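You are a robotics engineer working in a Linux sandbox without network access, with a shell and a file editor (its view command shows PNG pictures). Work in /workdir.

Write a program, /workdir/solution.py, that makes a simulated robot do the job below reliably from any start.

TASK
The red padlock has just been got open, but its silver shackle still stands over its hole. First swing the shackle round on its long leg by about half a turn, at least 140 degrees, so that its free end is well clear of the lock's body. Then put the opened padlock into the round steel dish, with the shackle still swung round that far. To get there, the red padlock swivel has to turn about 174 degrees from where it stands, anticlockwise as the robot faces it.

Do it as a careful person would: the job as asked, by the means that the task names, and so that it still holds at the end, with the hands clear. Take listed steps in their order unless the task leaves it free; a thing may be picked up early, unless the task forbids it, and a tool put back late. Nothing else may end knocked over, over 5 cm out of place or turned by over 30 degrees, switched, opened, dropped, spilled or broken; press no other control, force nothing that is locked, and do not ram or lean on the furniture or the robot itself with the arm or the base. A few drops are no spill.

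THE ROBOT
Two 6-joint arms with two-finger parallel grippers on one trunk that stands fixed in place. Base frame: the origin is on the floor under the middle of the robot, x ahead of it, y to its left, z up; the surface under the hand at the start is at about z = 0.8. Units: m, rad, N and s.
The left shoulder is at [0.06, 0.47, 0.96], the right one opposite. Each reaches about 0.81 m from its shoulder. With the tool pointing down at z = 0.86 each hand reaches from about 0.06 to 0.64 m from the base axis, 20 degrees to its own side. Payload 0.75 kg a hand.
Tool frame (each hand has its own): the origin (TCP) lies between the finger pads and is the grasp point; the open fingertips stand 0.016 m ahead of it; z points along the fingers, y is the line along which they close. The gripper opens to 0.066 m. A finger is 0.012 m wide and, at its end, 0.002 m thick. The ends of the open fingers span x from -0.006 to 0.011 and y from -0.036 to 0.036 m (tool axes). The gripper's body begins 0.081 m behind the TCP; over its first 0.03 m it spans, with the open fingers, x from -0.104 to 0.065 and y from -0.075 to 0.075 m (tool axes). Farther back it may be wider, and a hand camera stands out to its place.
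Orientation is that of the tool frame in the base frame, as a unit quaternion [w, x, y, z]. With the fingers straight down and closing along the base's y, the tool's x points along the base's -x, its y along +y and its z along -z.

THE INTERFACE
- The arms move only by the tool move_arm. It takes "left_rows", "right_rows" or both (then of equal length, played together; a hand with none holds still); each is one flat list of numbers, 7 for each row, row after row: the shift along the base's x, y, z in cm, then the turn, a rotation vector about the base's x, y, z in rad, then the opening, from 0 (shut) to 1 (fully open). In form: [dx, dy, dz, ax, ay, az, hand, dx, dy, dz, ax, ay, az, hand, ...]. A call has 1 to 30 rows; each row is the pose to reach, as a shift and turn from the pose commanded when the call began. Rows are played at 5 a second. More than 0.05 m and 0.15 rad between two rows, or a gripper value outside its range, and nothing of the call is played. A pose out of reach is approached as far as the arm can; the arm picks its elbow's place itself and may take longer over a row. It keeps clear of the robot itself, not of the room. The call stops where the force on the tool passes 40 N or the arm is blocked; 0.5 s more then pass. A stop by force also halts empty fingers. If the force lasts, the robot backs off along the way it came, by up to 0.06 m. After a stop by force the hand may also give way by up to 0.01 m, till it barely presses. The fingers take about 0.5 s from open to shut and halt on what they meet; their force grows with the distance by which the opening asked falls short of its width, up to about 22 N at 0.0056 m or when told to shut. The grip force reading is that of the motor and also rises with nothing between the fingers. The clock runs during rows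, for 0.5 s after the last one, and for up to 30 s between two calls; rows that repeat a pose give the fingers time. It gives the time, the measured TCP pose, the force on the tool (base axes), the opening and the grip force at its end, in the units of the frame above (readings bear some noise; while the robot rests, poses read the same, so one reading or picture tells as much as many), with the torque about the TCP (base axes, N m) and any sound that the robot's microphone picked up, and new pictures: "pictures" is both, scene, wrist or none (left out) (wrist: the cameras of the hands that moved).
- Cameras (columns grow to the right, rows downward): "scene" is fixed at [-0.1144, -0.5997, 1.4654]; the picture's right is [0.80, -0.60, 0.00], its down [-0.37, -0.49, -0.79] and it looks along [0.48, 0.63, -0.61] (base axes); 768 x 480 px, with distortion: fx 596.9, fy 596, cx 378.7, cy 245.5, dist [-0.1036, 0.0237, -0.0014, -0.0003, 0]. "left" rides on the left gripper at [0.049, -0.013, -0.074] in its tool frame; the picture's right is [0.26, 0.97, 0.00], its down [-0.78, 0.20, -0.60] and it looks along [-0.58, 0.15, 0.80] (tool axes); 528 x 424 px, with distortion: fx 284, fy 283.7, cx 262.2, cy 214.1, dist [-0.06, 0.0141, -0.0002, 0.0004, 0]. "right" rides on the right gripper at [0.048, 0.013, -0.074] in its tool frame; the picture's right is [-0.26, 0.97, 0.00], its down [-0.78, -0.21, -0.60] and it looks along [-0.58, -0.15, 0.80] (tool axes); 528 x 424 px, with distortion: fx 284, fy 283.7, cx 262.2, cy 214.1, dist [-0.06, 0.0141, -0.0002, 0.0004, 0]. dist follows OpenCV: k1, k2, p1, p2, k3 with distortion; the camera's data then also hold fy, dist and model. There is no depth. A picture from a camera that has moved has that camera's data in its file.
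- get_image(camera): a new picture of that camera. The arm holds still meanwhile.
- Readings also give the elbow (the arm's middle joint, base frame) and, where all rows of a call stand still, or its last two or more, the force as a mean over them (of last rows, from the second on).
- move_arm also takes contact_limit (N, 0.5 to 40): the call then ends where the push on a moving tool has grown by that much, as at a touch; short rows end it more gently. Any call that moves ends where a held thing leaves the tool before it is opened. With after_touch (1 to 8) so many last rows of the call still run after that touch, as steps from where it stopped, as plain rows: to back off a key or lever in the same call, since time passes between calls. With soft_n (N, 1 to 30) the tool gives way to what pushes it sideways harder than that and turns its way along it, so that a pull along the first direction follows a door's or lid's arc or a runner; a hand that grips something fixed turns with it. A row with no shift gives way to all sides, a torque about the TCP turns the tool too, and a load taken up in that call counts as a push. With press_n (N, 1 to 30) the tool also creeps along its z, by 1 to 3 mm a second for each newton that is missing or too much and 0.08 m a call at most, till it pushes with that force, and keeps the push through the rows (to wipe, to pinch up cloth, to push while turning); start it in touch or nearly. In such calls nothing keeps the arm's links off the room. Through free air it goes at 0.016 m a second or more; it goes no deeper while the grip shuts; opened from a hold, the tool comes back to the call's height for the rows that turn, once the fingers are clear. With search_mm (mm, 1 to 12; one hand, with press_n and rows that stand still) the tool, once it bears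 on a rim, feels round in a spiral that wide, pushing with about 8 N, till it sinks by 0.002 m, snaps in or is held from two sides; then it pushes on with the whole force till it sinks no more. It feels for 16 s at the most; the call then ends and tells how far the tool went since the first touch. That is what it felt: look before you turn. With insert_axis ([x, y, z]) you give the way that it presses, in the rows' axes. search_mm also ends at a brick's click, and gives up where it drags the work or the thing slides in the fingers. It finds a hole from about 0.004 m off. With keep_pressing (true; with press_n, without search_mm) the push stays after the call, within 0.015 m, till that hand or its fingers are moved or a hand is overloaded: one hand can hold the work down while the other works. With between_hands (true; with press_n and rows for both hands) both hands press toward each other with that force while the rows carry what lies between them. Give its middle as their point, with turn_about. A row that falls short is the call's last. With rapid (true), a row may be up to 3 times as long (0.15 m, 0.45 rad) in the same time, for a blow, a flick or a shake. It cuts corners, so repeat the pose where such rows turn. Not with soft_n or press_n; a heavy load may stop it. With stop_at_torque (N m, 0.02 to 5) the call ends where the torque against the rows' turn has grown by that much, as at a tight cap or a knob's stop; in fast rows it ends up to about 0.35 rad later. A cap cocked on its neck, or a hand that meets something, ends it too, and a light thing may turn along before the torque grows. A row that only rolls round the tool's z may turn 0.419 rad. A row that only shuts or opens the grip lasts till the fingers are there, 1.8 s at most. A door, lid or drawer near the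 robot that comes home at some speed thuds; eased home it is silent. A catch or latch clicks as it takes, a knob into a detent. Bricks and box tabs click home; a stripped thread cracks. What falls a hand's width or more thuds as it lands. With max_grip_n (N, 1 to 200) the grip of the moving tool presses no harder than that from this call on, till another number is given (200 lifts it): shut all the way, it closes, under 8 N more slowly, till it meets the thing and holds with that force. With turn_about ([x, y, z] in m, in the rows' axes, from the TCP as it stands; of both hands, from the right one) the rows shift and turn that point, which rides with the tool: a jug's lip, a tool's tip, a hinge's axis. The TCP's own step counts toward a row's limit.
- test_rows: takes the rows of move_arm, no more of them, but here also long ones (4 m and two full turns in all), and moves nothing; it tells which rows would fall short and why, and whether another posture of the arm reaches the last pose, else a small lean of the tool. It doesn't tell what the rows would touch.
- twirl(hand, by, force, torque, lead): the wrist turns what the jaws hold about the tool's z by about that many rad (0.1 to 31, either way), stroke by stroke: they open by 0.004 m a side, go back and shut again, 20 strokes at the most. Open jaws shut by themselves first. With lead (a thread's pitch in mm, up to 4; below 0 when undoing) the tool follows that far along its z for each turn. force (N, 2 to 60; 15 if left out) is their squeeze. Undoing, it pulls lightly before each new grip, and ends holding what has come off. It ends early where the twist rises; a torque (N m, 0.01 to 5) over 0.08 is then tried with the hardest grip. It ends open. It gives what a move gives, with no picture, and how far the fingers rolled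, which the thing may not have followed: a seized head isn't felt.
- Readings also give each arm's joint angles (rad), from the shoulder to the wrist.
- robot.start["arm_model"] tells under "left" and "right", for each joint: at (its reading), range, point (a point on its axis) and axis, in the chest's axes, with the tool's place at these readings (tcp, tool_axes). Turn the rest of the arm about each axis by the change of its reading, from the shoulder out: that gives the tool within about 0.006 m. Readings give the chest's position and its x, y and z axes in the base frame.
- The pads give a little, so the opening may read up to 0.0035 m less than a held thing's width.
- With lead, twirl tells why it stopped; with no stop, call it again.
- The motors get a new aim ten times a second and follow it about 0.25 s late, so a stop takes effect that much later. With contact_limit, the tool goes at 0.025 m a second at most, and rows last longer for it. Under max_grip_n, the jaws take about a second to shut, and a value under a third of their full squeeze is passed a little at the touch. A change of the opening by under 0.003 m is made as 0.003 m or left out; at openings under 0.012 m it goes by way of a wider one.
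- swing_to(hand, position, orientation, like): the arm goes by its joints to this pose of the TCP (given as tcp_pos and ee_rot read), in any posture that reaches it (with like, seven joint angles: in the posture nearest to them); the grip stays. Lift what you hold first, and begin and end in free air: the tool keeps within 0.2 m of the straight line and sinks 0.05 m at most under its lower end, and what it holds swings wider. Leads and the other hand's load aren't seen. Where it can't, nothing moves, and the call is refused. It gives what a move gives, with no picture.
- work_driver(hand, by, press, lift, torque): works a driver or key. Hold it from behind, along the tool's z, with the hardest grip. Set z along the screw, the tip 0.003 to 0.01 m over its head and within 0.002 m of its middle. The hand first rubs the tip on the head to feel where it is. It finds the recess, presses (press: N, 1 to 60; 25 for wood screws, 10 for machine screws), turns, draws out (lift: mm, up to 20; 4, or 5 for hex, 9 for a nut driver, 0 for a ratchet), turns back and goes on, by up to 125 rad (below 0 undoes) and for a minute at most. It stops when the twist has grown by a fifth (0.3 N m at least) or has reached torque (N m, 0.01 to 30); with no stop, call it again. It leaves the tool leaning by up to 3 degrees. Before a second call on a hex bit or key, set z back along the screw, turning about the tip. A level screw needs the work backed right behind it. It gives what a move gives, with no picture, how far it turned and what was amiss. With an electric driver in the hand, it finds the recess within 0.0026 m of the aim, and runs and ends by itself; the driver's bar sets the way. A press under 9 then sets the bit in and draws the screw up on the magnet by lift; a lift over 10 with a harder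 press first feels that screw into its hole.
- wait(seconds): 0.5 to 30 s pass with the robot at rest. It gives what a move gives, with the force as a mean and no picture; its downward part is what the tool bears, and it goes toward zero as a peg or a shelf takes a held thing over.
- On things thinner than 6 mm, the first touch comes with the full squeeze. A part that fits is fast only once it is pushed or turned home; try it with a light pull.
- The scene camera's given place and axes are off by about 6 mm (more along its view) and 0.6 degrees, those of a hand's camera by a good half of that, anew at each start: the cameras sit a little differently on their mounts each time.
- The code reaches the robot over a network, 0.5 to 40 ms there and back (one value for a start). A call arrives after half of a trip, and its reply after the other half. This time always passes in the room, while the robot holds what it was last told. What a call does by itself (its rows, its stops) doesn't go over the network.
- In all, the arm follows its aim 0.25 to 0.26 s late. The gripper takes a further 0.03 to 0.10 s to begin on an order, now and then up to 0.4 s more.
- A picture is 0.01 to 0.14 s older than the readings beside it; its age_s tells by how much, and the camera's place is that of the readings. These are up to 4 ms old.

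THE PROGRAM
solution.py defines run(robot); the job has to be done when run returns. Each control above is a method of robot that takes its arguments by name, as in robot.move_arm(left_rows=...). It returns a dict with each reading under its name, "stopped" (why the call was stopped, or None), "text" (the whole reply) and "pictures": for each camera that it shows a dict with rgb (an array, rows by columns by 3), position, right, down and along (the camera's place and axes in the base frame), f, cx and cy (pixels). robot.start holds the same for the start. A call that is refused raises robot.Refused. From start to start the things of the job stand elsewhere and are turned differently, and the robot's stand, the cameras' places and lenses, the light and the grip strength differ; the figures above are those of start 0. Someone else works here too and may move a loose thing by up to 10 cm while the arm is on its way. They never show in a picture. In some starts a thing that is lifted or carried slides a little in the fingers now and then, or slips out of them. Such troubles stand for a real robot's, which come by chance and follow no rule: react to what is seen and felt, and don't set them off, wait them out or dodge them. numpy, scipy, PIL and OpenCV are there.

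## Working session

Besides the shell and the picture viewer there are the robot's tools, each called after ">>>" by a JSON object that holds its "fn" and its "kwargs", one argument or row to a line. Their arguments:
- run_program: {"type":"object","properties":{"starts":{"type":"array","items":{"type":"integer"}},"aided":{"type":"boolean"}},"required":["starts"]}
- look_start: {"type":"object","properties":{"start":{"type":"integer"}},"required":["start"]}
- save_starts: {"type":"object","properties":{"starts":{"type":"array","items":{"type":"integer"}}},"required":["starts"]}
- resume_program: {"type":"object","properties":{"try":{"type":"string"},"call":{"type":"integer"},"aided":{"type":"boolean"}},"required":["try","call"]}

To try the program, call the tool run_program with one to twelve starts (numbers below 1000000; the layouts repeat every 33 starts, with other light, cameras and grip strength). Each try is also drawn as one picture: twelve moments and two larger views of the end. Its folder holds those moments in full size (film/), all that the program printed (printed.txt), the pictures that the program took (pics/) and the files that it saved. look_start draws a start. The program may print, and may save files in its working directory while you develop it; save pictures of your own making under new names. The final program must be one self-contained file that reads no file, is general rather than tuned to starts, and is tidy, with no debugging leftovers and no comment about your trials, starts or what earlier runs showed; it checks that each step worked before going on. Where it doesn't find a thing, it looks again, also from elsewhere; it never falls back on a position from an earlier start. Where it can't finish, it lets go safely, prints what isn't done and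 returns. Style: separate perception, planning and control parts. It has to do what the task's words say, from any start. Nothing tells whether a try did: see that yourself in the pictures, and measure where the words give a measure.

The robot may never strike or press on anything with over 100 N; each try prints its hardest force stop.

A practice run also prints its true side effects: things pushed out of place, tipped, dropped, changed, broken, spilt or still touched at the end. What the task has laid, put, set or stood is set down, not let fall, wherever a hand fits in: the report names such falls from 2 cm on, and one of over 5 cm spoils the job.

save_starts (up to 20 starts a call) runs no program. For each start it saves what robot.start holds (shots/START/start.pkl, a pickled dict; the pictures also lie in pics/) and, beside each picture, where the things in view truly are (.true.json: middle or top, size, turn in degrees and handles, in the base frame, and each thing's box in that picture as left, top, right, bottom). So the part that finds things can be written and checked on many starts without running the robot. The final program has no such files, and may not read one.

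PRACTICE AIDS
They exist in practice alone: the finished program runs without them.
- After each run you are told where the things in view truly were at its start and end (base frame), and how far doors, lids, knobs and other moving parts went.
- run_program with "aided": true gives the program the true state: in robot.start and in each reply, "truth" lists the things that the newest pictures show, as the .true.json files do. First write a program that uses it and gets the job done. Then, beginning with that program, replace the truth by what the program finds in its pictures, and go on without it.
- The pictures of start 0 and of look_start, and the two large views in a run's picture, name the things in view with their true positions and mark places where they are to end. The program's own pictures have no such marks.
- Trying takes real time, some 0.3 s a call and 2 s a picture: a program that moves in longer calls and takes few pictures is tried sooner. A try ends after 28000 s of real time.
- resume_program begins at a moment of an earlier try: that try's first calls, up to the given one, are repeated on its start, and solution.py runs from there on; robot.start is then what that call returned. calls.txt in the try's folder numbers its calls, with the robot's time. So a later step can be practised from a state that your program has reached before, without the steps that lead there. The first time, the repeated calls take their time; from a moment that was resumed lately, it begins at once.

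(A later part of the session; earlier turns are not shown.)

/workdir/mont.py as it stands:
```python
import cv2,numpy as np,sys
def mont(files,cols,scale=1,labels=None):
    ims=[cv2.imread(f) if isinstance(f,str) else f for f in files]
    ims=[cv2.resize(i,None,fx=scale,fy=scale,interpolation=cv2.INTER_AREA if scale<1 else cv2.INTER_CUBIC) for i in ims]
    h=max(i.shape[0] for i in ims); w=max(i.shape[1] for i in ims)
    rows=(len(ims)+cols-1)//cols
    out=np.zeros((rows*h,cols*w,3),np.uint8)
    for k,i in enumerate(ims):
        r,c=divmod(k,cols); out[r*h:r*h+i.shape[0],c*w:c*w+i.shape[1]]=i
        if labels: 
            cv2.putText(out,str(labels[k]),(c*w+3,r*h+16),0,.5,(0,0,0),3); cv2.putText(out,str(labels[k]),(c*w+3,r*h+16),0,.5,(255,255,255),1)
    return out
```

View /workdir/v/a.png

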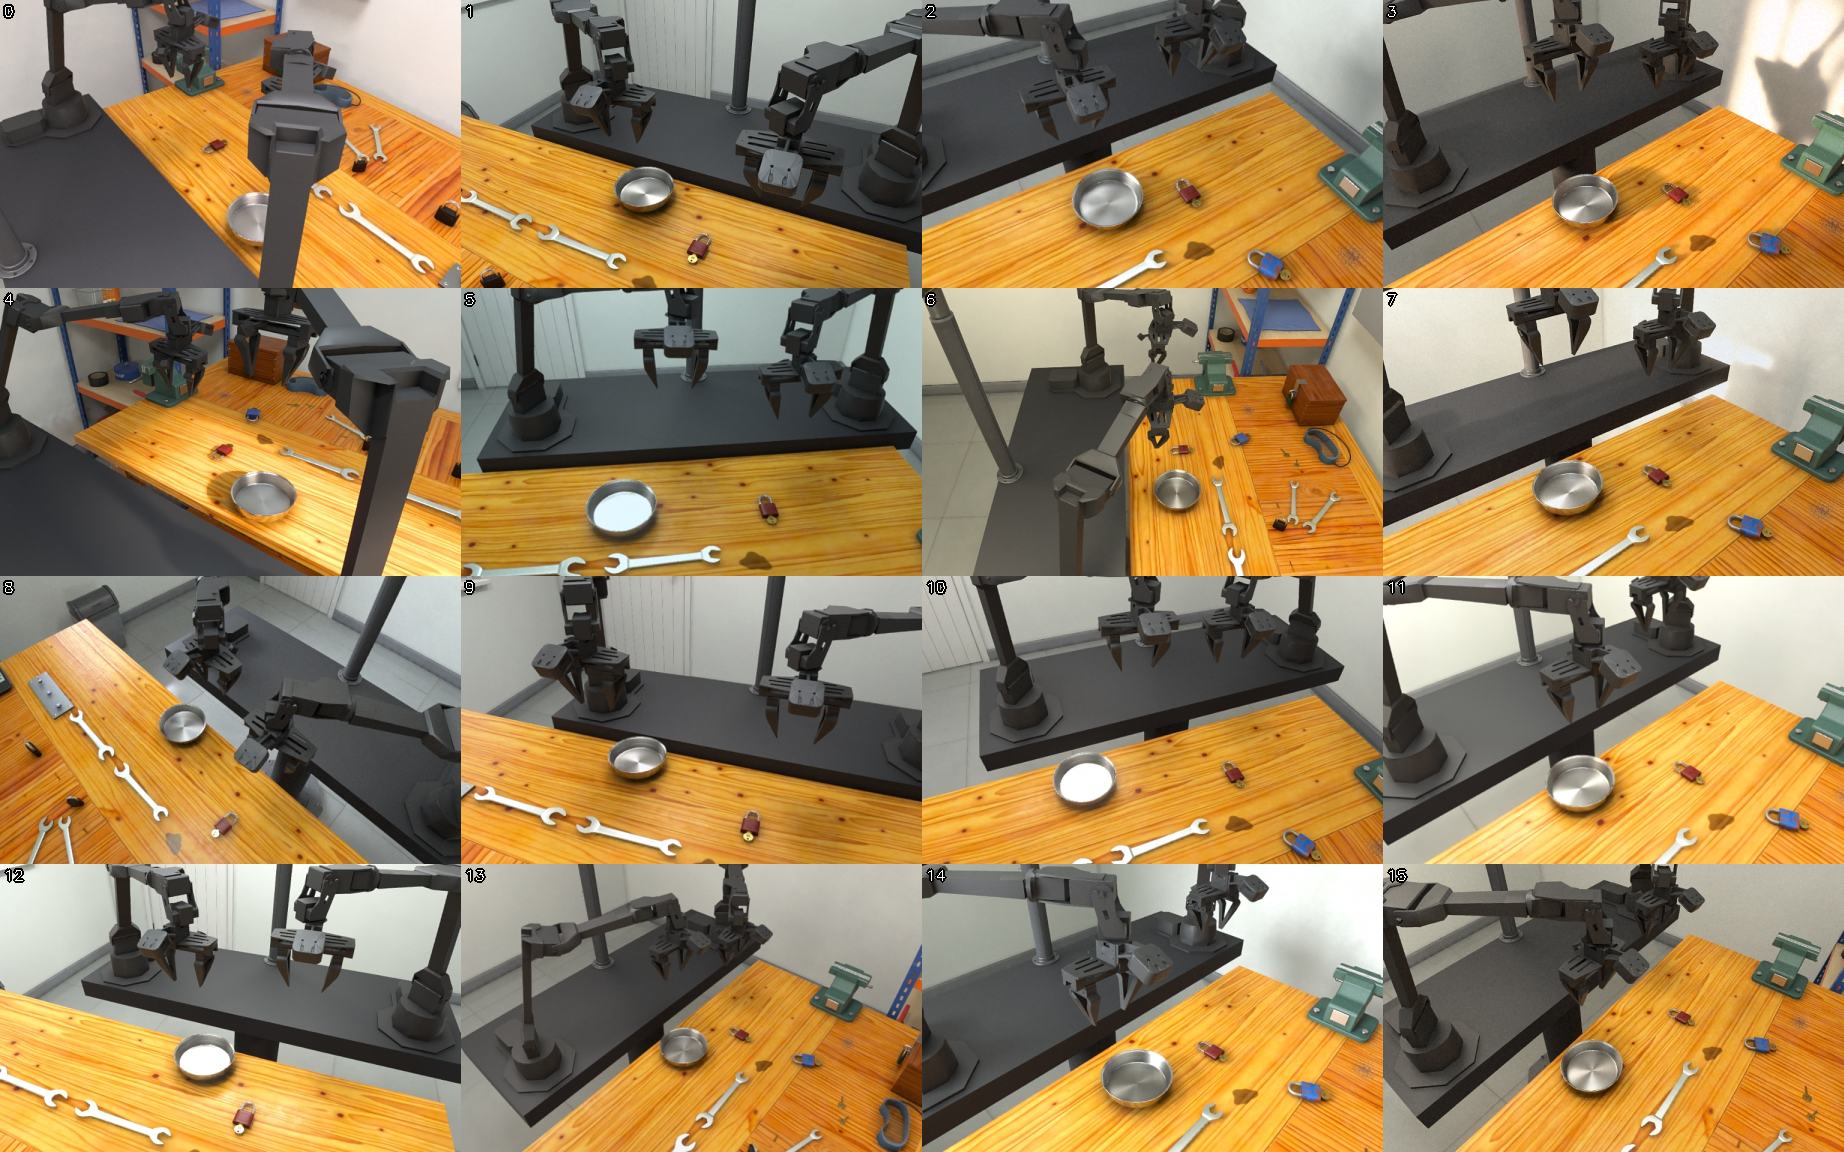

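View /workdir/v/b.png

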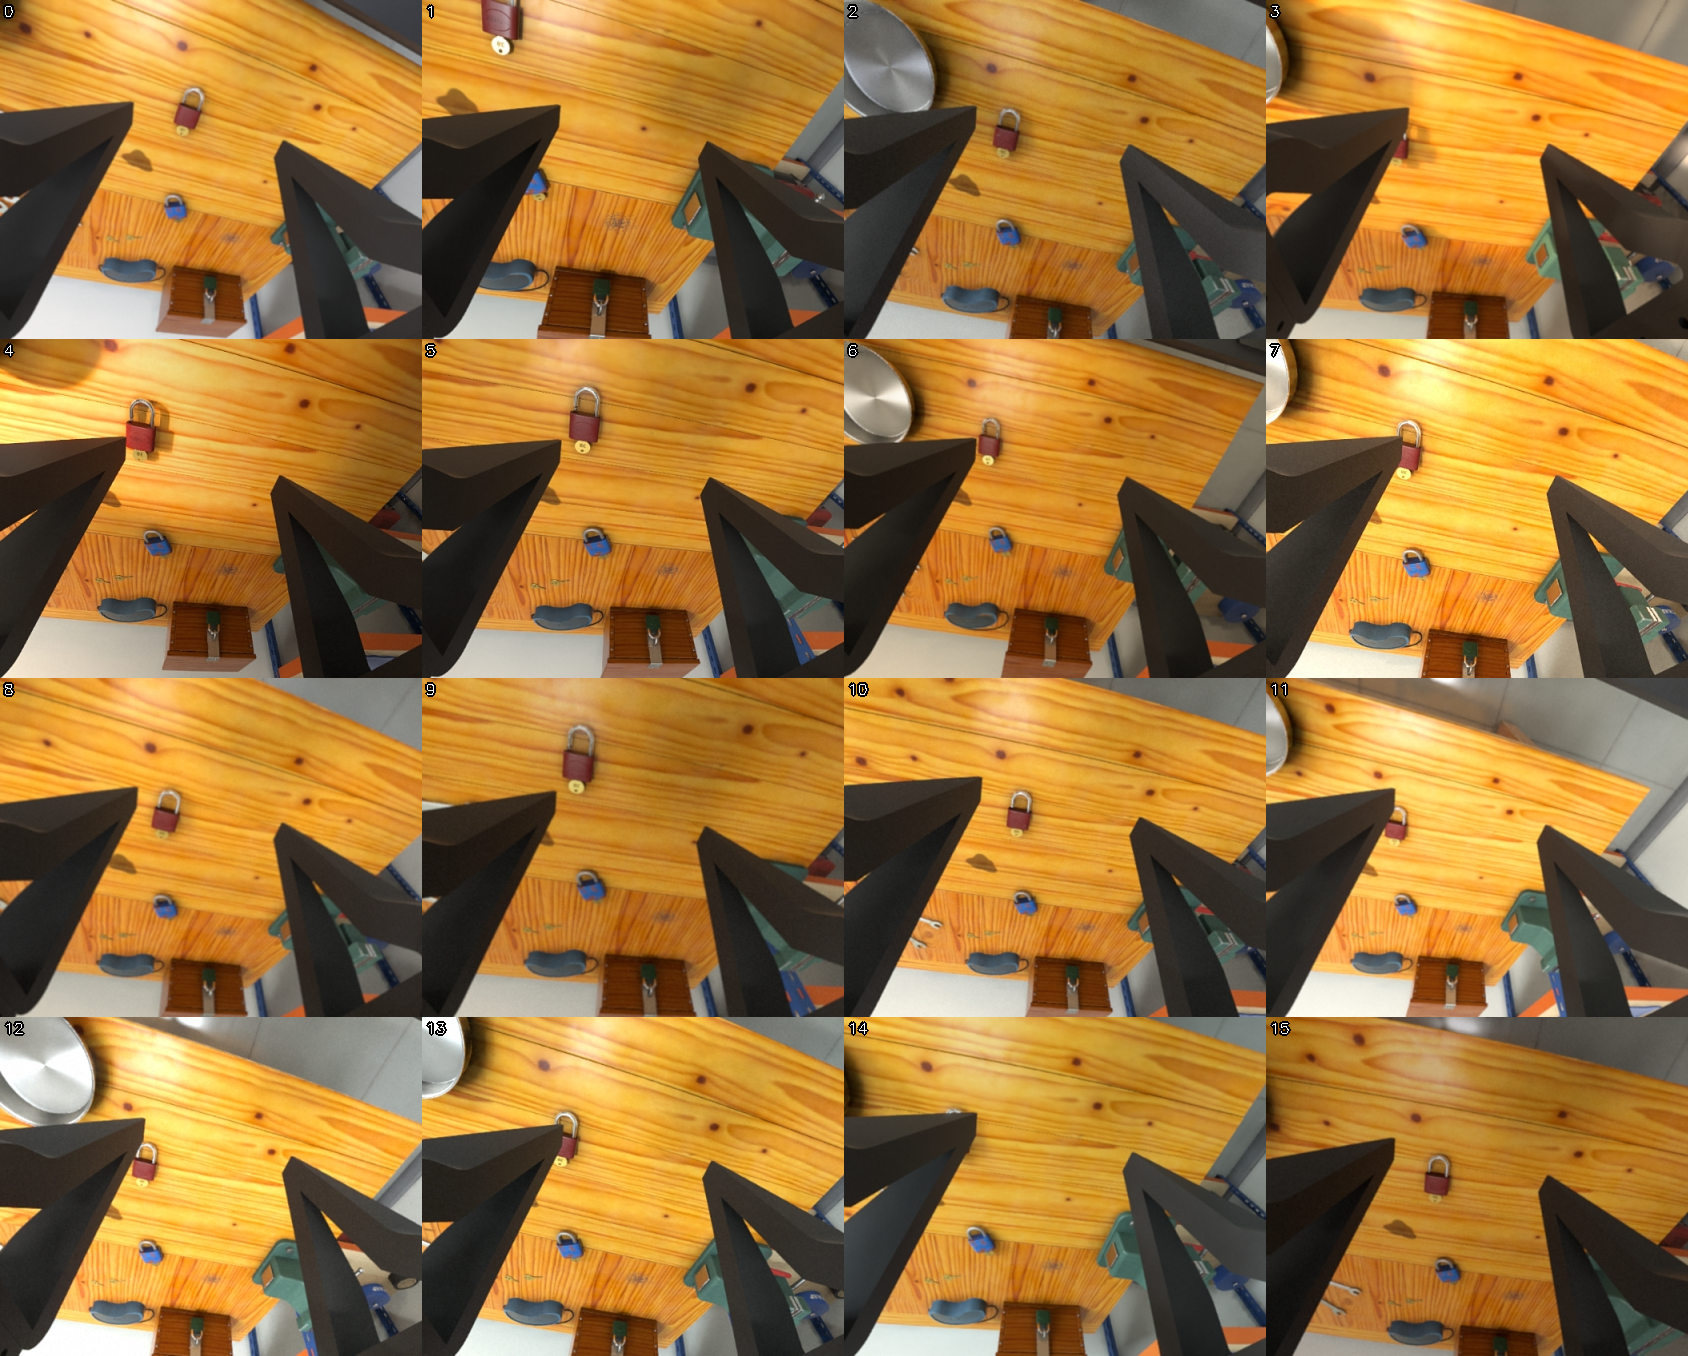

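```bash
cd /workdir; python -c "
from mont import *
import json
ims=[];L=[]
for s,c in [(4,'left'),(5,'left'),(9,'left'),(7,'left'),(1,'scene'),(9,'scene'),(12,'scene'),(14,'scene'),(2,'scene'),(31,'scene'),(22,'scene'),(18,'scene')]:
    T=json.load(open(f'shots/{s}/pics/000_{c}.true.json'))['things']
    b=[t for t in T if t['name']=='red padlock'][0]['box']
    im=cv2.imread(f'shots/{s}/pics/000_{c}.png')
    x,y=(b[0]+b[2])//2,(b[1]+b[3])//2-8
    ims.append(im[max(0,y-52):y+52,x-52:x+52]);L.append((s,c))
cv2.imwrite('v/a.png',mont(ims,4,4,L))
"
```

```text
(no output)
```

View /workdir/v/a.png

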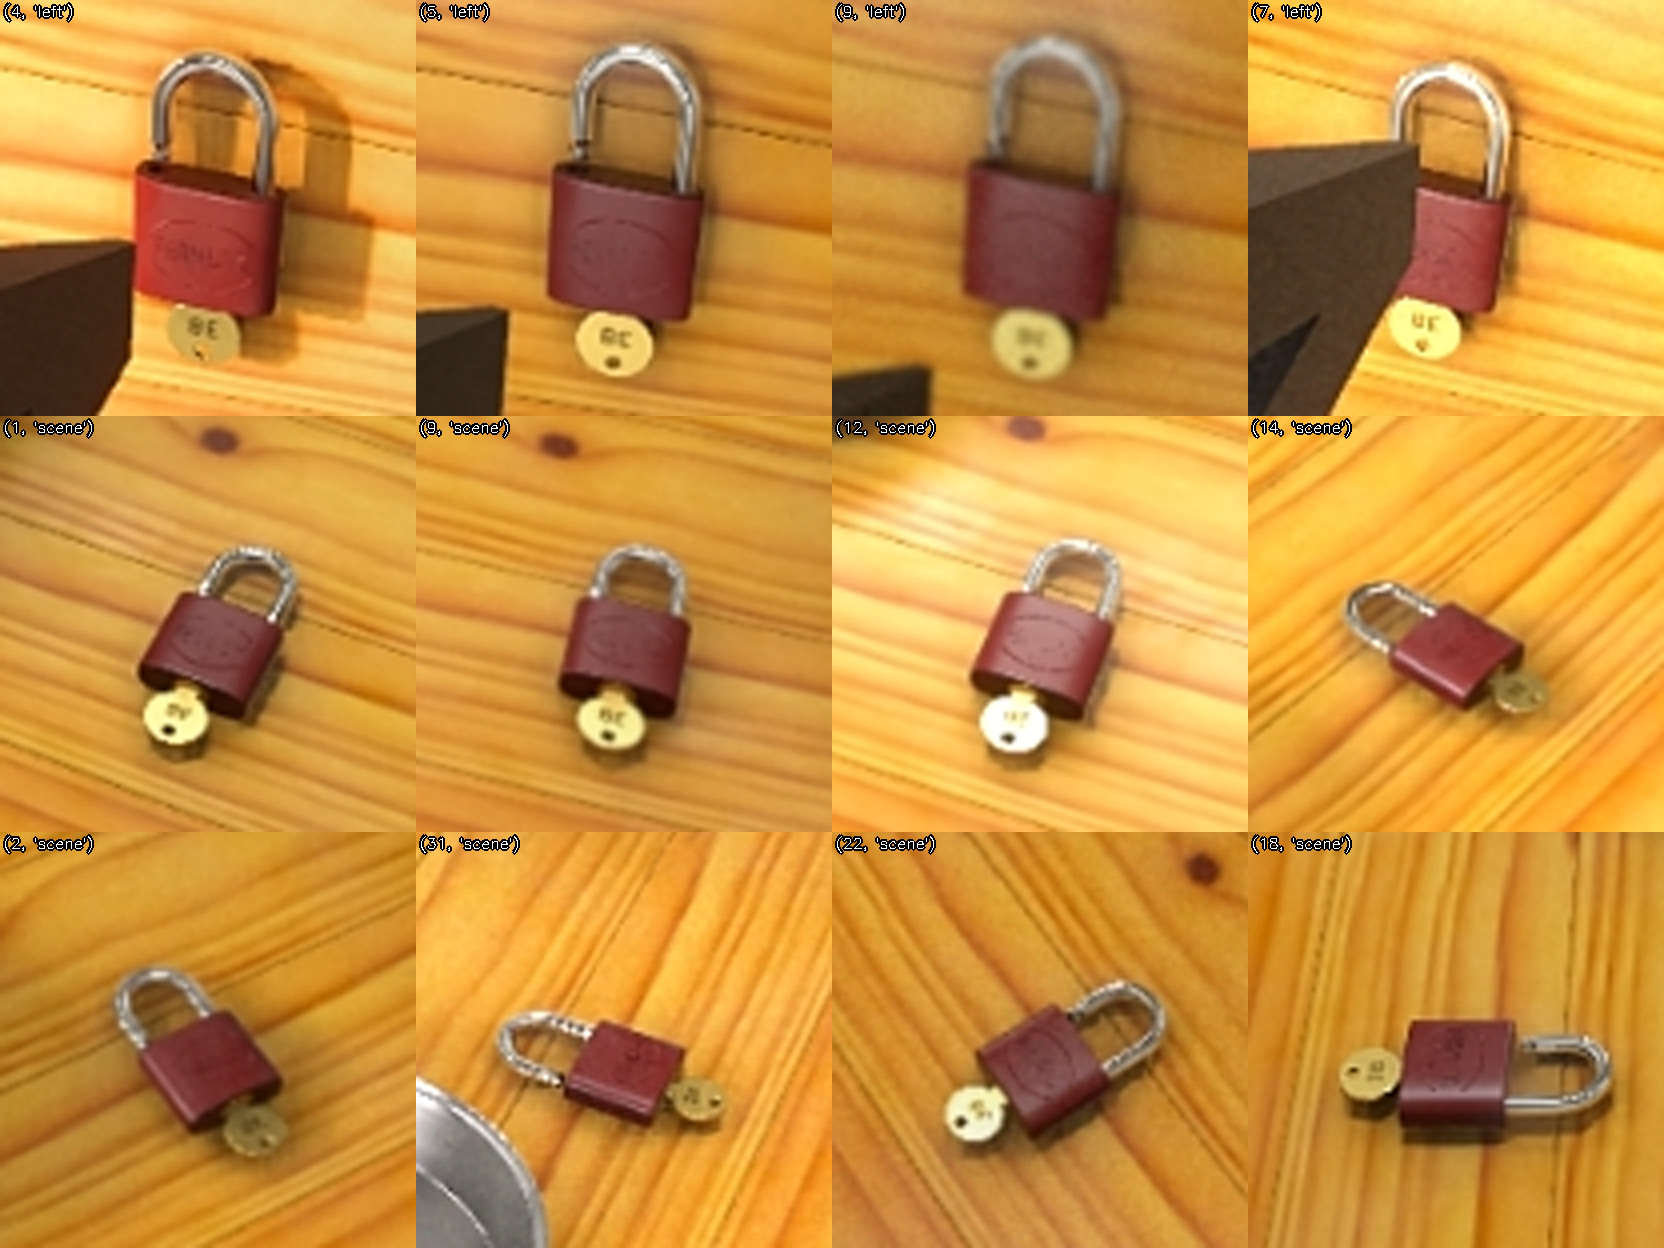

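```bash
cd /workdir; cat > exp_lib.py <<'E'
import numpy as np, pickle
from scipy.spatial.transform import Rotation as Rot
np.set_printoptions(precision=4,suppress=True,linewidth=160)
class Bot:
    def __init__(s,robot):
        s.r=robot; s.last=robot.start; s.log=[]
    def pose(s,h):
        q=s.last[h+'_ee_rot']; return np.array(s.last[h+'_tcp_pos']),Rot.from_quat([q[1],q[2],q[3],q[0]]).as_matrix()
    def note(s,tag,r):
        s.last=r; s.log.append((tag,r))
    def move(s,h,p,R,g,tag='',step=0.03,hold=1,**k):
        p0,R0=s.pose(h); d=np.array(p)-p0; w=Rot.from_matrix(R@R0.T).as_rotvec()
        n=int(min(30-hold,max(1,np.ceil(max(np.linalg.norm(d)/step,np.linalg.norm(w)/0.12)))))
        rows=[]
        for i in list(range(1,n+1))+[n]*hold: rows+=list(d*100*i/n)+list(w*i/n)+[g]
        r=s.r.move_arm(**{h+'_rows':[float(x) for x in rows]},**k); s.note(tag,r)
        p1,R1=s.pose(h)
        print(tag,h,'t',r['t'],'p',p1,'err mm',(p1-p)*1000,'rot err deg',np.degrees(Rot.from_matrix(R1@R.T).as_rotvec()).round(1),'F',r[h+'_ft_force'],'gap',r[h+'_finger_gap'],r[h+'_gripper_force'],r['stopped'])
        return r
    def pic(s,c,tag=''):
        r=s.r.get_image(camera=c); s.log.append((tag+' pic '+c,r)); return r
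    def save(s):
        pickle.dump(s.log,open('log.pkl','wb'))
DOWN=np.diag([-1.,1,-1])
def rot(v,deg): 
    v=np.array(v,float); return Rot.from_rotvec(v/np.linalg.norm(v)*np.radians(deg)).as_matrix()
def truth(r,name): return [t for t in tr(r) if t['name']==name][0]
def tr(r):
    t=r['truth']
    return t['things'] if isinstance(t,dict) and 'things' in t else t
E
cat exp_lib.py > solution.py; cat >> solution.py <<'E'
def run(robot):
    b=Bot(robot)
    print(robot.start.keys()); print(str(robot.start['truth'])[:1500])
    c=np.array(truth(robot.start,'red padlock')['centre'])
    R=rot([0,1,0],-15)@DOWN
    for dz in [0.12,0.07,0.04,0.025]:
        p=c-R[:,2]*dz
        b.move('left',p,R,1,'app')
        r=b.move('left',p,R,1,'app',pictures='wrist')
    print(r['text']); print(r.keys())
    r=b.pic('scene'); print(r.keys()); print(r['text'])
    r=b.move('left',c-R[:,2]*0.0,R,1,'down',step=0.004,contact_limit=5,pictures='both')
    print(r['text'])
    b.save()
E
```

```text
(no output)
```

>>> {"fn": "run_program", "kwargs": {
  "starts": [1],
  "aided": true
}}

```text
start 1: the program ran to its end; ended at 11 s after 10 calls; force stops 0; side effects: none; picture: runs/003_start1/film.png
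truly, at the start (base frame, m): red padlock middle [0.389, 0.1, 0.808], turned -90.0 degrees; steel parts dish middle [0.287, -0.091, 0.821], turned -163.0 degrees; red padlock key middle [0.407, 0.1, 0.808], turned -90.0 degrees; red padlock shackle middle [0.354, 0.101, 0.807], slid to 0.008 (shut 0.0, open 0.008); twenty-two millimetre spanner middle [0.488, -0.139, 0.804], turned -88.0 degrees; blue padlock middle [0.612, 0.142, 0.809], turned -65.0 degrees; blue padlock key middle [0.631, 0.15, 0.809], turned -65.0 degrees; vice jaw middle [0.57, 0.52, 0.87], slid to -0.0 (shut 0.0, open 0.08); small padlock shackle middle [0.646, -0.232, 0.844], slid to 0.0001 (shut 0.0, open 0.008); small padlock middle [0.646, -0.232, 0.816], turned 145.0 degrees; twenty-four millimetre spanner middle [0.496, -0.415, 0.805], turned 91.0 degrees; vice screw bar middle [0.57, 0.595, 0.846], turned to -0.0 degrees (shut 0.0, open 200.0); seventeen millimetre spanner middle [0.721, -0.143, 0.803], turned -109.0 degrees
truly, at the end (base frame, m): red padlock middle [0.389, 0.1, 0.808], turned -90.0 degrees; steel parts dish middle [0.287, -0.091, 0.821], turned -163.0 degrees; red padlock key middle [0.407, 0.1, 0.808], turned -90.0 degrees; red padlock shackle middle [0.354, 0.101, 0.807], slid to 0.008 (shut 0.0, open 0.008); blue padlock shackle middle [0.582, 0.129, 0.809], slid to 0.0001 (shut 0.0, open 0.009); blue padlock middle [0.612, 0.142, 0.809], turned -65.0 degrees; twenty-two millimetre spanner middle [0.488, -0.139, 0.804], turned -88.0 degrees; big padlock key middle [0.76, 0.069, 0.801], turned 20.0 degrees; small padlock shackle middle [0.646, -0.232, 0.844], slid to 0.0001 (shut 0.0, open 0.008); small padlock middle [0.646, -0.232, 0.816], turned 145.0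 degrees; small padlock key middle [0.789, 0.018, 0.801], turned -20.0 degrees; twenty-four millimetre spanner middle [0.496, -0.415, 0.805], turned 91.0 degrees; seventeen millimetre spanner middle [0.721, -0.143, 0.803], turned -109.0 degrees
truly, parts that move: red padlock shackle slides from 0 (shut) to 8 (open) mm: 8 at the start, 8 to 8 on the way, 8 at the end; vice jaw slides from 0 (shut) to 80 (open) mm: -0 at the start, -0 to -0 on the way, -0 at the end; small padlock shackle slides from 0 (shut) to 8 (open) mm: 0.1 at the start, 0.1 to 0.1 on the way, 0.1 at the end; vice screw bar turns from 0 (shut) to 200 (open) degrees: -0 at the start, -0 to -0 on the way, -0 at the end; blue padlock shackle slides from 0 (shut) to 9 (open) mm: 0.1 at the start, 0.1 to 0.1 on the way, 0.1 at the end
 None
t: 9.0
left_tcp_pos: [0.384, 0.1007, 0.8319]
left_ee_rot: [0.131, -0.001, 0.991, -0.002]
left_ft_force: [-6.3, 8.6, 3.6]
left_moment: [0.21, 0.23, 0.11]
left_finger_gap: 0.0659
left_gripper_force: 0.1
left_joint angles: [0.935, 0.541, 0.0, 1.599, -0.278, 0.86, 1.105]
left_elbow: [0.182, 0.3049, 1.1861]
right_tcp_pos: [0.34, -0.0973, 1.0272]
right_ee_rot: [-0.005, -0.002, 1.0, -0.006]
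right_ft_force: [-2.5, -3.6, -1.7]
right_moment: [0.13, -0.14, -0.04]
right_finger_gap: 0.0659
right_gripper_force: 0.1
right_joint angles: [0.927, 0.393, 0.0, 1.136, 0.002, 1.63, 0.923]
right_elbow: [0.1621, -0.334, 1.214]
left joints allow a turn about the tool's z of: [4.189, -1.92]
chest position: [0.0, -0.0001, 0.96]
chest axes: [[1.0, 0.0, 0.0], [0.0, 1.0, 0.0], [0.0, 0.0, 1.0]]
dict_keys(['stopped', 'text', 't', 'left_tcp_pos', 'left_ee_rot', 'left_ft_force', 'left_moment', 'left_finger_gap', 'left_gripper_force', 'left_joint angles', 'left_elbow', 'right_tcp_pos', 'right_ee_rot', 'right_ft_force', 'right_moment', 'right_finger_gap', 'right_gripper_force', 'right_joint angles', 'right_elbow', "left joints allow a turn about the tool's z of", 'chest position', 'chest axes', 'truth', 'pictures'])
dict_keys(['stopped', 'text', 'taken', 'truth', 'pictures'])
taken
down left t 10.7 p [0.3849 0.0993 0.8201] err mm [-4.1 -0.7 12.1] rot err deg [-0.1 -0.1 -0. ] F [-4.4, 5.6, -1.2] gap 0.0659 0.1 stopped in row 6 (left hand): the force on the tool changed by as much as was asked; the commanded pose now lies on the row's line, as far along as the tool got
t: 10.7
left_tcp_pos: [0.3849, 0.0993, 0.8201]
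left_ee_rot: [0.131, 0.0, 0.991, -0.001]
left_ft_force: [-4.4, 5.6, -1.2]
left_moment: [-0.26, -0.17, -0.11]
left_finger_gap: 0.0659
left_gripper_force: 0.1
left_joint angles: [0.935, 0.567, 0.0, 1.597, -0.284, 0.838, 1.112]
left_elbow: [0.1851, 0.3, 1.181]
right_tcp_pos: [0.34, -0.0973, 1.0273]
right_ee_rot: [-0.005, -0.002, 1.0, -0.006]
right_ft_force: [-4.5, -4.8, -4.5]
right_moment: [0.3, -0.25, -0.01]
right_finger_gap: 0.0659
right_gripper_force: 0.1
right_joint angles: [0.927, 0.393, 0.0, 1.134, 0.002, 1.63, 0.923]
right_elbow: [0.1621, -0.334, 1.214]
left joints allow a turn about the tool's z of: [4.189, -1.92]
chest position: [0.0, -0.0001, 0.96]
chest axes: [[1.0, 0.0, 0.0], [0.0, 1.0, 0.0], [0.0, 0.0, 1.0]]
stopped in row 6 (left hand): the force on the tool changed by as much as was asked; the commanded pose now lies on the row's line, as far along as the tool got
```

```bash
cd /workdir; ls -R runs/003_start1 | head -60; head -c 4000 runs/003_start1/printed.txt; cat runs/003_start1/calls.txt | cut -c1-200; python -c "
from mont import *
import glob
f=sorted(glob.glob('runs/003_start1/pics/*left.png'))
cv2.imwrite('v/a.png',mont(f[-6:],3,1,f[-6:]))"
```

```text
runs/003_start1:
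calls.txt
film
film.png
log.pkl
pics
printed.txt
solution.py

runs/003_start1/film:
00_0s.png
01_0s.png
02_5s.png
03_5s.png
04_5s.png
05_9s.png
06_9s.png
07_11s.png
08_11s.png
09_11s.png
10_11s.png
11_11s.png

runs/003_start1/pics:
000_left.json
000_left.png
000_right.json
000_right.png
000_scene.json
000_scene.png
002_left.json
002_left.png
004_left.json
004_left.png
007_left.json
007_left.png
009_left.json
009_left.png
010_scene.json
010_scene.png
011_left.json
011_left.png
011_scene.json
011_scene.png
dict_keys(['stopped', 'text', 't', 'left_tcp_pos', 'left_ee_rot', 'left_ft_force', 'left_moment', 'left_finger_gap', 'left_gripper_force', 'left_joint angles', 'left_elbow', 'right_tcp_pos', 'right_ee_rot', 'right_ft_force', 'right_moment', 'right_finger_gap', 'right_gripper_force', 'right_joint angles', 'right_elbow', 'chest position', 'chest axes', 'truth', 'pictures', 'arm_model'])
[{'name': 'red padlock', 'centre': [0.389, 0.1, 0.808], 'size': [0.038, 0.015, 0.033], 'yaw': -90.0, 'tilt': 90, 'foot_top_z': [0.8, 0.815]}, {'name': 'steel parts dish', 'centre': [0.287, -0.091, 0.821], 'size': [0.15, 0.146, 0.042], 'yaw': -163.0, 'tilt': 0, 'foot_top_z': [0.8, 0.842]}, {'name': 'red padlock key', 'centre': [0.407, 0.1, 0.808], 'size': [0.021, 0.002, 0.038], 'yaw': -90.0, 'tilt': 90, 'foot_top_z': [0.807, 0.809]}, {'name': 'red padlock shackle', 'centre': [0.354, 0.101, 0.807], 'handles': [[0.343, 0.1, 0.807]], 'moves': 'slides', 'axis': [-1.0, 0.01, 0.0], 'now': 0.008, 'shut_open': [0.0, 0.008]}, {'name': 'twenty-two millimetre spanner', 'centre': [0.488, -0.139, 0.804], 'size': [0.23, 0.046, 0.009], 'yaw': -88.0, 'tilt': 0, 'foot_top_z': [0.8, 0.809]}, {'name': 'blue padlock', 'centre': [0.612, 0.142, 0.809], 'size': [0.045, 0.018, 0.039], 'yaw': -65.0, 'tilt': 90, 'foot_top_z':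 [0.8, 0.818]}, {'name': 'blue padlock key', 'centre': [0.631, 0.15, 0.809], 'size': [0.022, 0.002, 0.043], 'yaw': -65.0, 'tilt': 90, 'foot_top_z': [0.808, 0.81]}, {'name': 'vice jaw', 'centre': [0.57, 0.52, 0.87], 'moves': 'slides', 'axis': [0.0, 1.0, 0.0], 'now': -0.0, 'shut_open': [0.0, 0.08]}, {'name': 'small padlock shackle', 'centre': [0.646, -0.232, 0.844], 'handles': [[0.646, -0.232, 0.854]], 'moves': 'slides', 'axis': [0.0, 0.0, 1.0], 'now': 0.0001, 'shut_open': [0.0, 0.008]}, {'name': 'small padlock', 'centre': [0.646, -0.232, 0.816], 'size': [0.038, 0.015, 0.033], 'yaw':
app left t 2.1 p [0.3564 0.1047 0.9253] err mm [-1.5417  4.7     1.3889] rot err deg [ 0.4  0.1 -0.1] F [-9.1, 15.1, -1.8] gap 0.0659 0.1 None
app left t 3.0 p [0.3582 0.0995 0.924 ] err mm [ 0.2583 -0.5     0.0889] rot err deg [ 0.1 -0.2 -0.1] F [-8.6, 15.3, -1.8] gap 0.0659 0.0 None
app left t 4.2 p [0.3705 0.0956 0.88  ] err mm [-0.3827 -4.4     4.3852] rot err deg [-0.8 -0.5  0.1] F [1.6, -4.8, 6.0] gap 0.0659 0.2 None
app left t 5.1 p [0.3715 0.0999 0.876 ] err mm [ 0.6173 -0.1     0.3852] rot err deg [-0.3 -0.2  0.2] F [1.4, -4.1, 6.4] gap 0.0659 0.1 None
app left t 6.2 p [0.3772 0.0996 0.8458] err mm [-1.4472 -0.4    -0.837 ] rot err deg [-0.1  0.2 -0.4] F [1.5, -3.0, 6.7] gap 0.0659 0.0 None
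app left t 7.1 p [0.3773 0.102  0.8436] err mm [-1.3472  2.     -3.037 ] rot err deg [ 0.7  0.3 -0. ] F [-7.6, 10.2, 1.7] gap 0.0659 0.0 None
app left t 8.0 p [0.3824 0.1018 0.8322] err mm [-0.1295  1.8     0.0519] rot err deg [0.2 0.2 0. ] F [-8.0, 10.1, 3.9] gap 0.0659 0.0 None
app left t 9.0 p [0.384  0.1007 0.8319] err mm [ 1.4705  0.7    -0.2481] rot err deg [-0.2 -0.1  0.1] F [-6.3, 8.6, 3.6] gap 0.0659 0.1 None
t: 9.0
left_tcp_pos: [0.384, 0.1007, 0.8319]
left_ee_rot: [0.131, -0.001, 0.991, -0.002]
left_ft_force: [-6.3, 8.6, 3.6]
left_moment: [0.21, 0.23, 0.11]
left_finger_gap: 0.0659
left_gripper_force: 0.1
left_joint angles: [0.935, 0.541, 0.0, 1.599, -0.278, 0.86, 1.105]
left_elbow: [0.182, 0.3049, 1.1861]
right_tcp_pos: [0.34, -0.0973, 1.0272]
right_ee_rot: [-0.005, -0.002, 1.0, -0.006]
right_ft_force: [-2.5, -3.6, -1.7]
right_moment: [0.13, -0.14, -0.04]
right_finger_gap: 0.0659
right_gripper_force: 0.1
right_joint angles: [0.927, 0.393, 0.0, 1.136, 0.002, 1.63, 0.923]
right_elbow: [0.1621, -0.334, 1.214]
left joints allow a turn about the tool's z of: [4.189, -1.92]
chest position: [0.0, -0.0001, 0.96]
chest axes: [[1.0, 0.0, 0.0], [0.0, 1.0, 0.0], [0.0, 0.0, 1.0]]
dict_keys(['stopped', 'text', 't', 'left_tcp_pos', 'left_ee_rot', 'left_ft_force', 'left_moment', 'left_finger_gap', 'left_gripper_force', 'left_joint angles', 'left_elbow', 'right_tcp_pos', 'right_ee_rot'1 2.1 s move_arm
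2 3.0 s move_arm
3 4.2 s move_arm
4 5.1 s move_arm
5 6.2 s move_arm
6 7.1 s move_arm
7 8.0 s move_arm
8 9.0 s move_arm
9 9.0 s get_image
10 10.7 s move_arm
```

View /workdir/v/a.png

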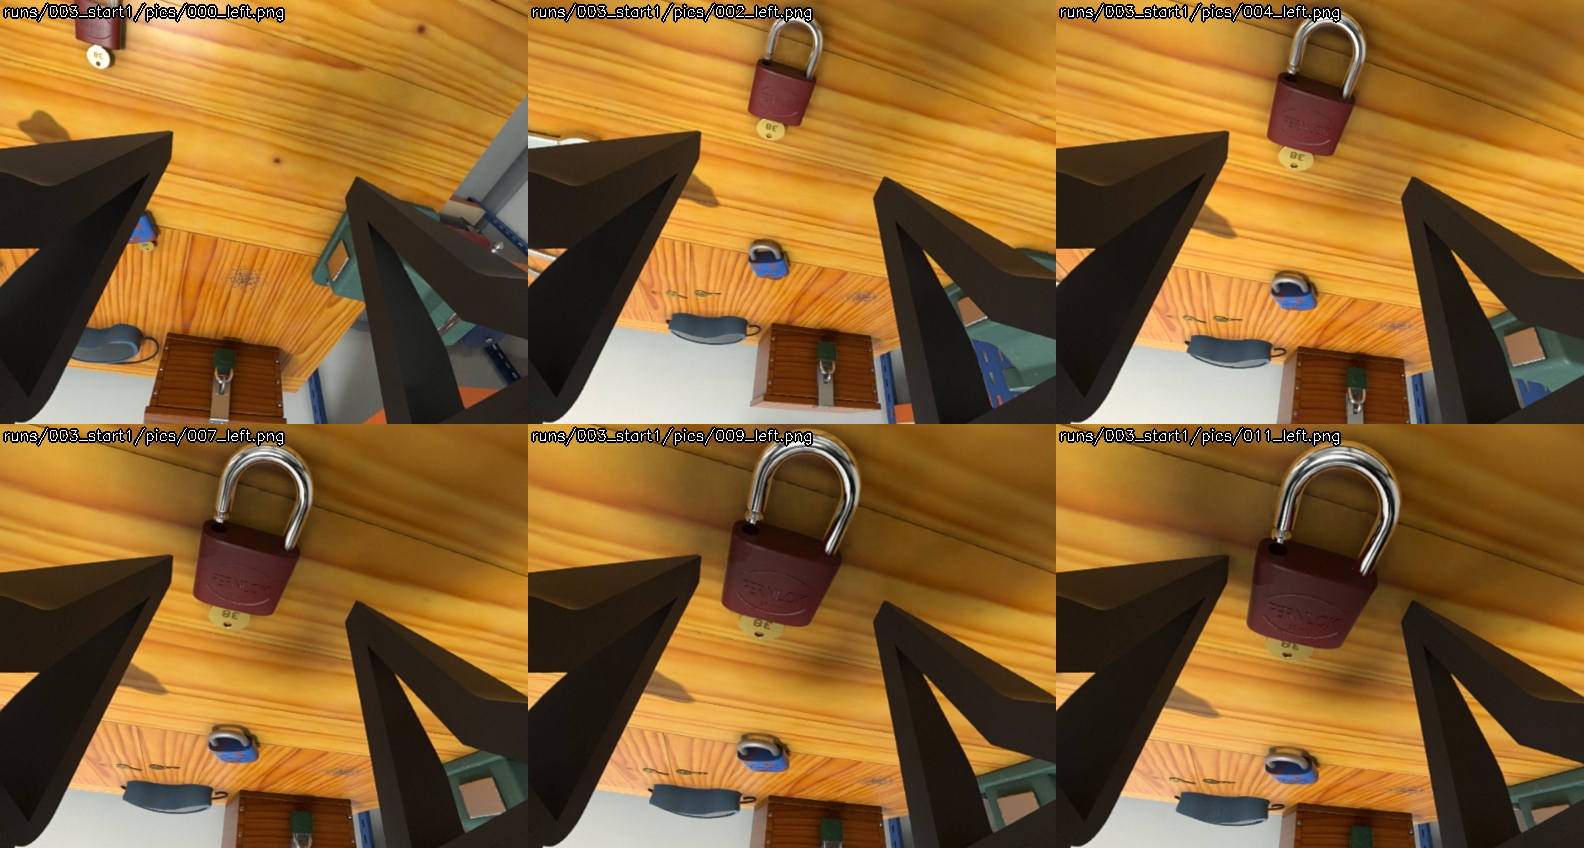

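```bash
cd /workdir; python -c "
from mont import *
a=cv2.imread('runs/003_start1/pics/011_left.png')[0:260,150:400]
a=(255*(a/255.)**0.6).astype(np.uint8)
b=cv2.imread('runs/003_start1/pics/011_scene.png')
cv2.imwrite('v/a.png',mont([cv2.resize(a,None,fx=3.5,fy=3.5,interpolation=cv2.INTER_CUBIC),cv2.resize(b[200:480,280:560],None,fx=3.2,fy=3.2,interpolation=cv2.INTER_CUBIC)],2,1))"
```

```text
(no output)
```

View /workdir/v/a.png

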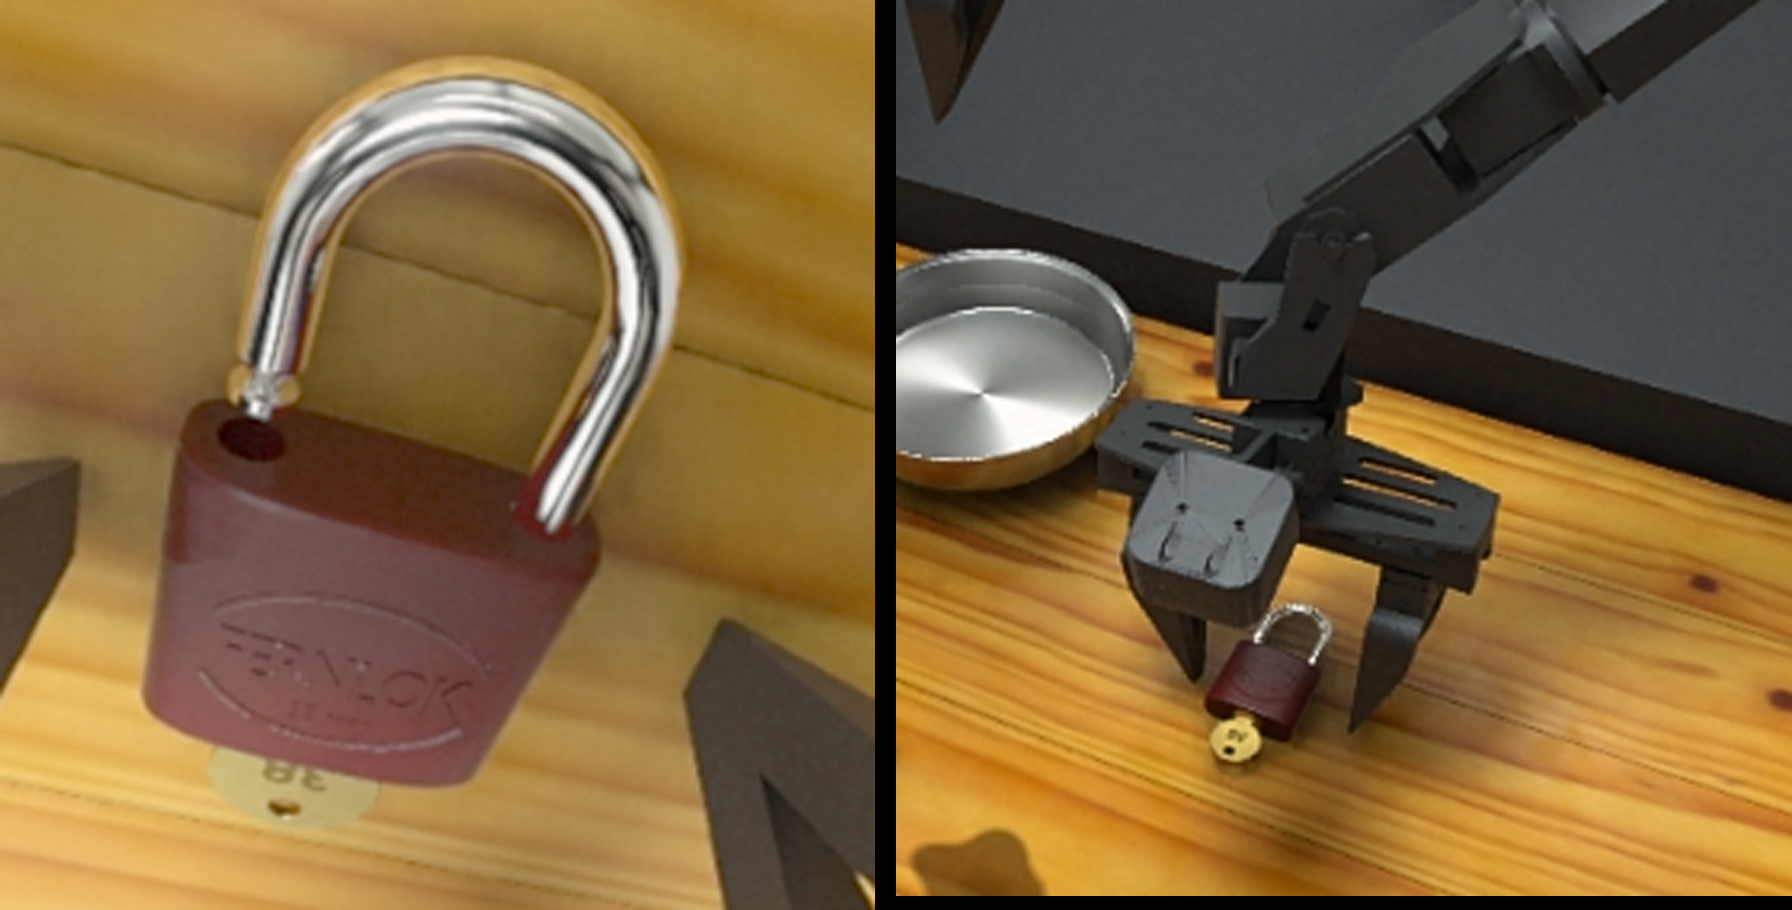

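```bash
cd /workdir; cat > kin.py <<'E'
import numpy as np, pickle
from scipy.spatial.transform import Rotation as Rot
class Arm:
    def __init__(s,start,h):
        m=start['arm_model'][h]; use=[i for i,a in enumerate(m['axis']) if np.linalg.norm(a)>.5]
        s.use=use; c=np.array(start['chest position'])
        s.at=np.array(m['at'])[use]; s.rng=np.array(m['range'])[use]; s.pt=np.array(m['point'])[use]+c
        s.ax=np.array(m['axis'])[use]; s.ax/=np.linalg.norm(s.ax,axis=1)[:,None]
        s.tcp=np.array(m['tcp'])+c; s.R=Rot.from_matrix(np.array(m['tool_axes']).T).as_matrix()
    def fk(s,q):
        R=np.eye(3);t=np.zeros(3);A=[];P=[]
        for a,p,d in zip(s.ax,s.pt,q-s.at):
            A.append(R@a);P.append(R@p+t)
            Q=Rot.from_rotvec(a*d).as_matrix(); t=t+R@(p-Q@p); R=R@Q
        return R@s.tcp+t,R@s.R,np.array(A),np.array(P)
    def ik(s,p,R,q=None):
        q=s.at.copy() if q is None else q.copy()
        for _ in range(100):
            p1,R1,A,P=s.fk(q); e=np.r_[p-p1,.2*Rot.from_matrix(R@R1.T).as_rotvec()]
            if np.linalg.norm(e)<2e-4: return q,True
            J=np.c_[np.cross(A,p1-P),.2*A].T
            d=J.T@np.linalg.solve(J@J.T+1e-4*np.eye(6),e); d*=min(1,.3/np.abs(d).max())
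            q=np.clip(q+d,s.rng[:,0],s.rng[:,1])
        return q,False
E
python - <<'E'
from kin import *
from exp_lib import rot,DOWN
st=pickle.load(open('shots/1/start.pkl','rb'))
L=Arm(st,'left');Rr=Arm(st,'right')
log=pickle.load(open('runs/003_start1/log.pkl','rb'))
for tag,r in log:
    if 'left_tcp_pos' in r:
        p,R,_,_=L.fk(np.array(r['left_joint angles'])[L.use]); print((p-r['left_tcp_pos'])*1000)
def frame(az,tilt):
    # hand pointing outward along azimuth az, tilted from down
    return rot([0,0,1],az)@rot([0,1,0],-tilt)@DOWN
for c in [(0.36,0,.86),(0.30,0.05,.86),(0.4,0.05,.86)]:
  for az in [90,75,60]:
    print(c,az)
    for t in [20,45,60]:
        print('  R',t,*Rr.ik(np.array(c),frame(az,t)),'  L',*L.ik(np.array(c)+[0,.04,.02],frame(az-180,t)))
E
```

```text
[-0.06    0.1086 -0.3715]
[ 0.6225  0.1966 -0.5109]
[-0.0179  0.0531 -0.3579]
[ 0.0879  0.0783 -0.3884]
[ 0.2572 -0.0618 -0.2911]
[ 0.33    0.0692 -0.3736]
[0.4407 0.2802 0.0805]
[ 0.2106 -0.0265  0.0354]
[0.3459 0.0703 0.3764]
(0.36, 0, 0.86) 90
  R 20 [ 0.9295  0.6347  1.3422  0.2639  0.8987 -0.7795] True   L [ 0.8783  0.5059  1.4978  0.2853  0.8858 -0.8465] True
  R 45 [ 0.8312  0.5502  1.6781  1.1024  0.5628 -1.6059] True   L [ 0.7662  0.4353  1.8029  1.1106  0.6042 -1.6633] True
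  R 60 [ 0.7806  0.5852  1.7954  1.7253  0.6719 -2.2364] True   L [ 0.7084  0.4757  1.9159  1.6783  0.7225 -2.2432] True
(0.36, 0, 0.86) 75
  R 20 [ 0.961   0.6073  1.3919  0.1598  0.8198 -0.4391] True   L [ 0.8532  0.5472  1.4259  0.3442  0.9967 -1.1435] True
  R 45 [ 0.9025  0.4994  1.7725  1.1589  0.3098 -1.4374] True   L [ 0.7172  0.515   1.6602  1.002   0.853  -1.7658] True
  R 60 [ 0.8709  0.5281  1.9124  2.2162  0.4773 -2.5053] True   L [ 0.6514  0.5655  1.7416  1.3858  0.9522 -2.143 ] True
(0.36, 0, 0.86) 60
  R 20 [ 0.9966  0.5961  1.4121  0.0243  0.7856 -0.0657] True   L [ 0.8373  0.5998  1.3332  0.3682  1.1246 -1.4041] True
  R 45 [ 0.988   0.4783  1.8112  0.5427  0.0801 -0.5843] True   L [ 0.6928  0.6139  1.479   0.8989  1.0974 -1.8553] True
  R 60 [ 0.9831  0.5045  1.9605 -0.1522 -0.3729  0.1087] True   L [ 0.6271  0.6779  1.5215  1.1824  1.1954 -2.0977] True
(0.3, 0.05, 0.86) 90
  R 20 [ 1.0825  0.6686  1.2803  0.2071  0.8927 -0.5951] True   L [ 0.9146  0.2855  1.8611  0.3141  0.7399 -0.8628] True
  R 45 [ 1.0061  0.5591  1.6614  1.0795  0.4433 -1.4585] True   L [ 0.7828  0.2424  2.1308  1.3108  0.545  -1.8881] True
  R 60 [ 0.9659  0.5847  1.7965  1.9048  0.5482 -2.2913] True   L [ 0.7117  0.3082  2.235   1.8462  0.7494 -2.4657] True
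(0.3, 0.05, 0.86) 75
  R 20 [ 1.1156  0.6485  1.317   0.0886  0.8354 -0.2426] True   L [ 0.8836  0.3209  1.8052  0.3804  0.8441 -1.1799] True
  R 45 [ 1.0833  0.5225  1.7293  0.9349  0.1976 -1.0876] True   L [ 0.722   0.3155  2.0097  1.1275  0.7767 -1.944 ] True
  R 60 [ 1.0656  0.5437  1.8801 -0.6028 -0.3772  0.4445] True   L [ 0.6419  0.3892  2.0819  1.497   0.9376 -2.3445] True
(0.3, 0.05, 0.86) 60
  R 20 [ 1.1508  0.6456  1.3224 -0.0479  0.8271  0.1287] True   L [ 0.8637  0.3652  1.7339  0.4032  0.9618 -1.4509] True
  R 45 [ 1.1681  0.5176  1.7385 -0.6833  0.1348  0.7636] True   L [ 0.6924  0.4026  1.8601  0.9783  0.9968 -2.0138] True
  R 60 [ 1.1778  0.5382  1.8916 -2.8064  0.349   2.89  ] True   L [ 0.6139  0.4858  1.8963  1.2484  1.1409 -2.2877] True
(0.4, 0.05, 0.86) 90
  R 20 [ 0.9257  0.8889  0.8666  0.2305  1.1142 -0.7197] True   L [ 0.7419  0.4796  1.5429  0.3258  0.905  -1.0045] True
  R 45 [ 0.8394  0.7318  1.3326  0.9006  0.6458 -1.3559] True   L [ 0.612   0.4328  1.8072  1.0878  0.7113 -1.7553] True
  R 60 [ 0.7958  0.742   1.4763  1.5274  0.6514 -1.9732] True   L [ 0.5468  0.4826  1.9025  1.5489  0.8326 -2.2272] True
(0.4, 0.05, 0.86) 75
  R 20 [ 0.9536  0.8472  0.9463  0.1394  1.0242 -0.4095] True   L [ 0.7204  0.5247  1.4652  0.3666  1.0235 -1.2852] True
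  R 45 [ 0.9016  0.6715  1.4482  0.8124  0.3959 -1.0695] True   L [ 0.574   0.5201  1.651   0.9696  0.9536 -1.8445] True
  R 60 [ 0.8743  0.6752  1.6123  1.9332  0.4006 -2.1908] True   L [ 0.5053  0.5807  1.712   1.2951  1.0616 -2.1558] True
(0.4, 0.05, 0.86) 60
  R 20 [ 0.985   0.8303  0.9784  0.0254  0.9853 -0.0735] True   L [ 0.7087  0.5785  1.3711  0.376   1.1527 -1.5337] True
  R 45 [ 0.9758  0.6462  1.4963  0.23    0.2214 -0.2761] True   L [ 0.5603  0.623   1.4621  0.8638  1.191  -1.9292] True
  R 60 [ 0.9703  0.6471  1.669  -0.2981 -0.2293  0.2512] True   L [ 0.4947  0.698   1.4819  1.1144  1.3017 -2.1256] True
```

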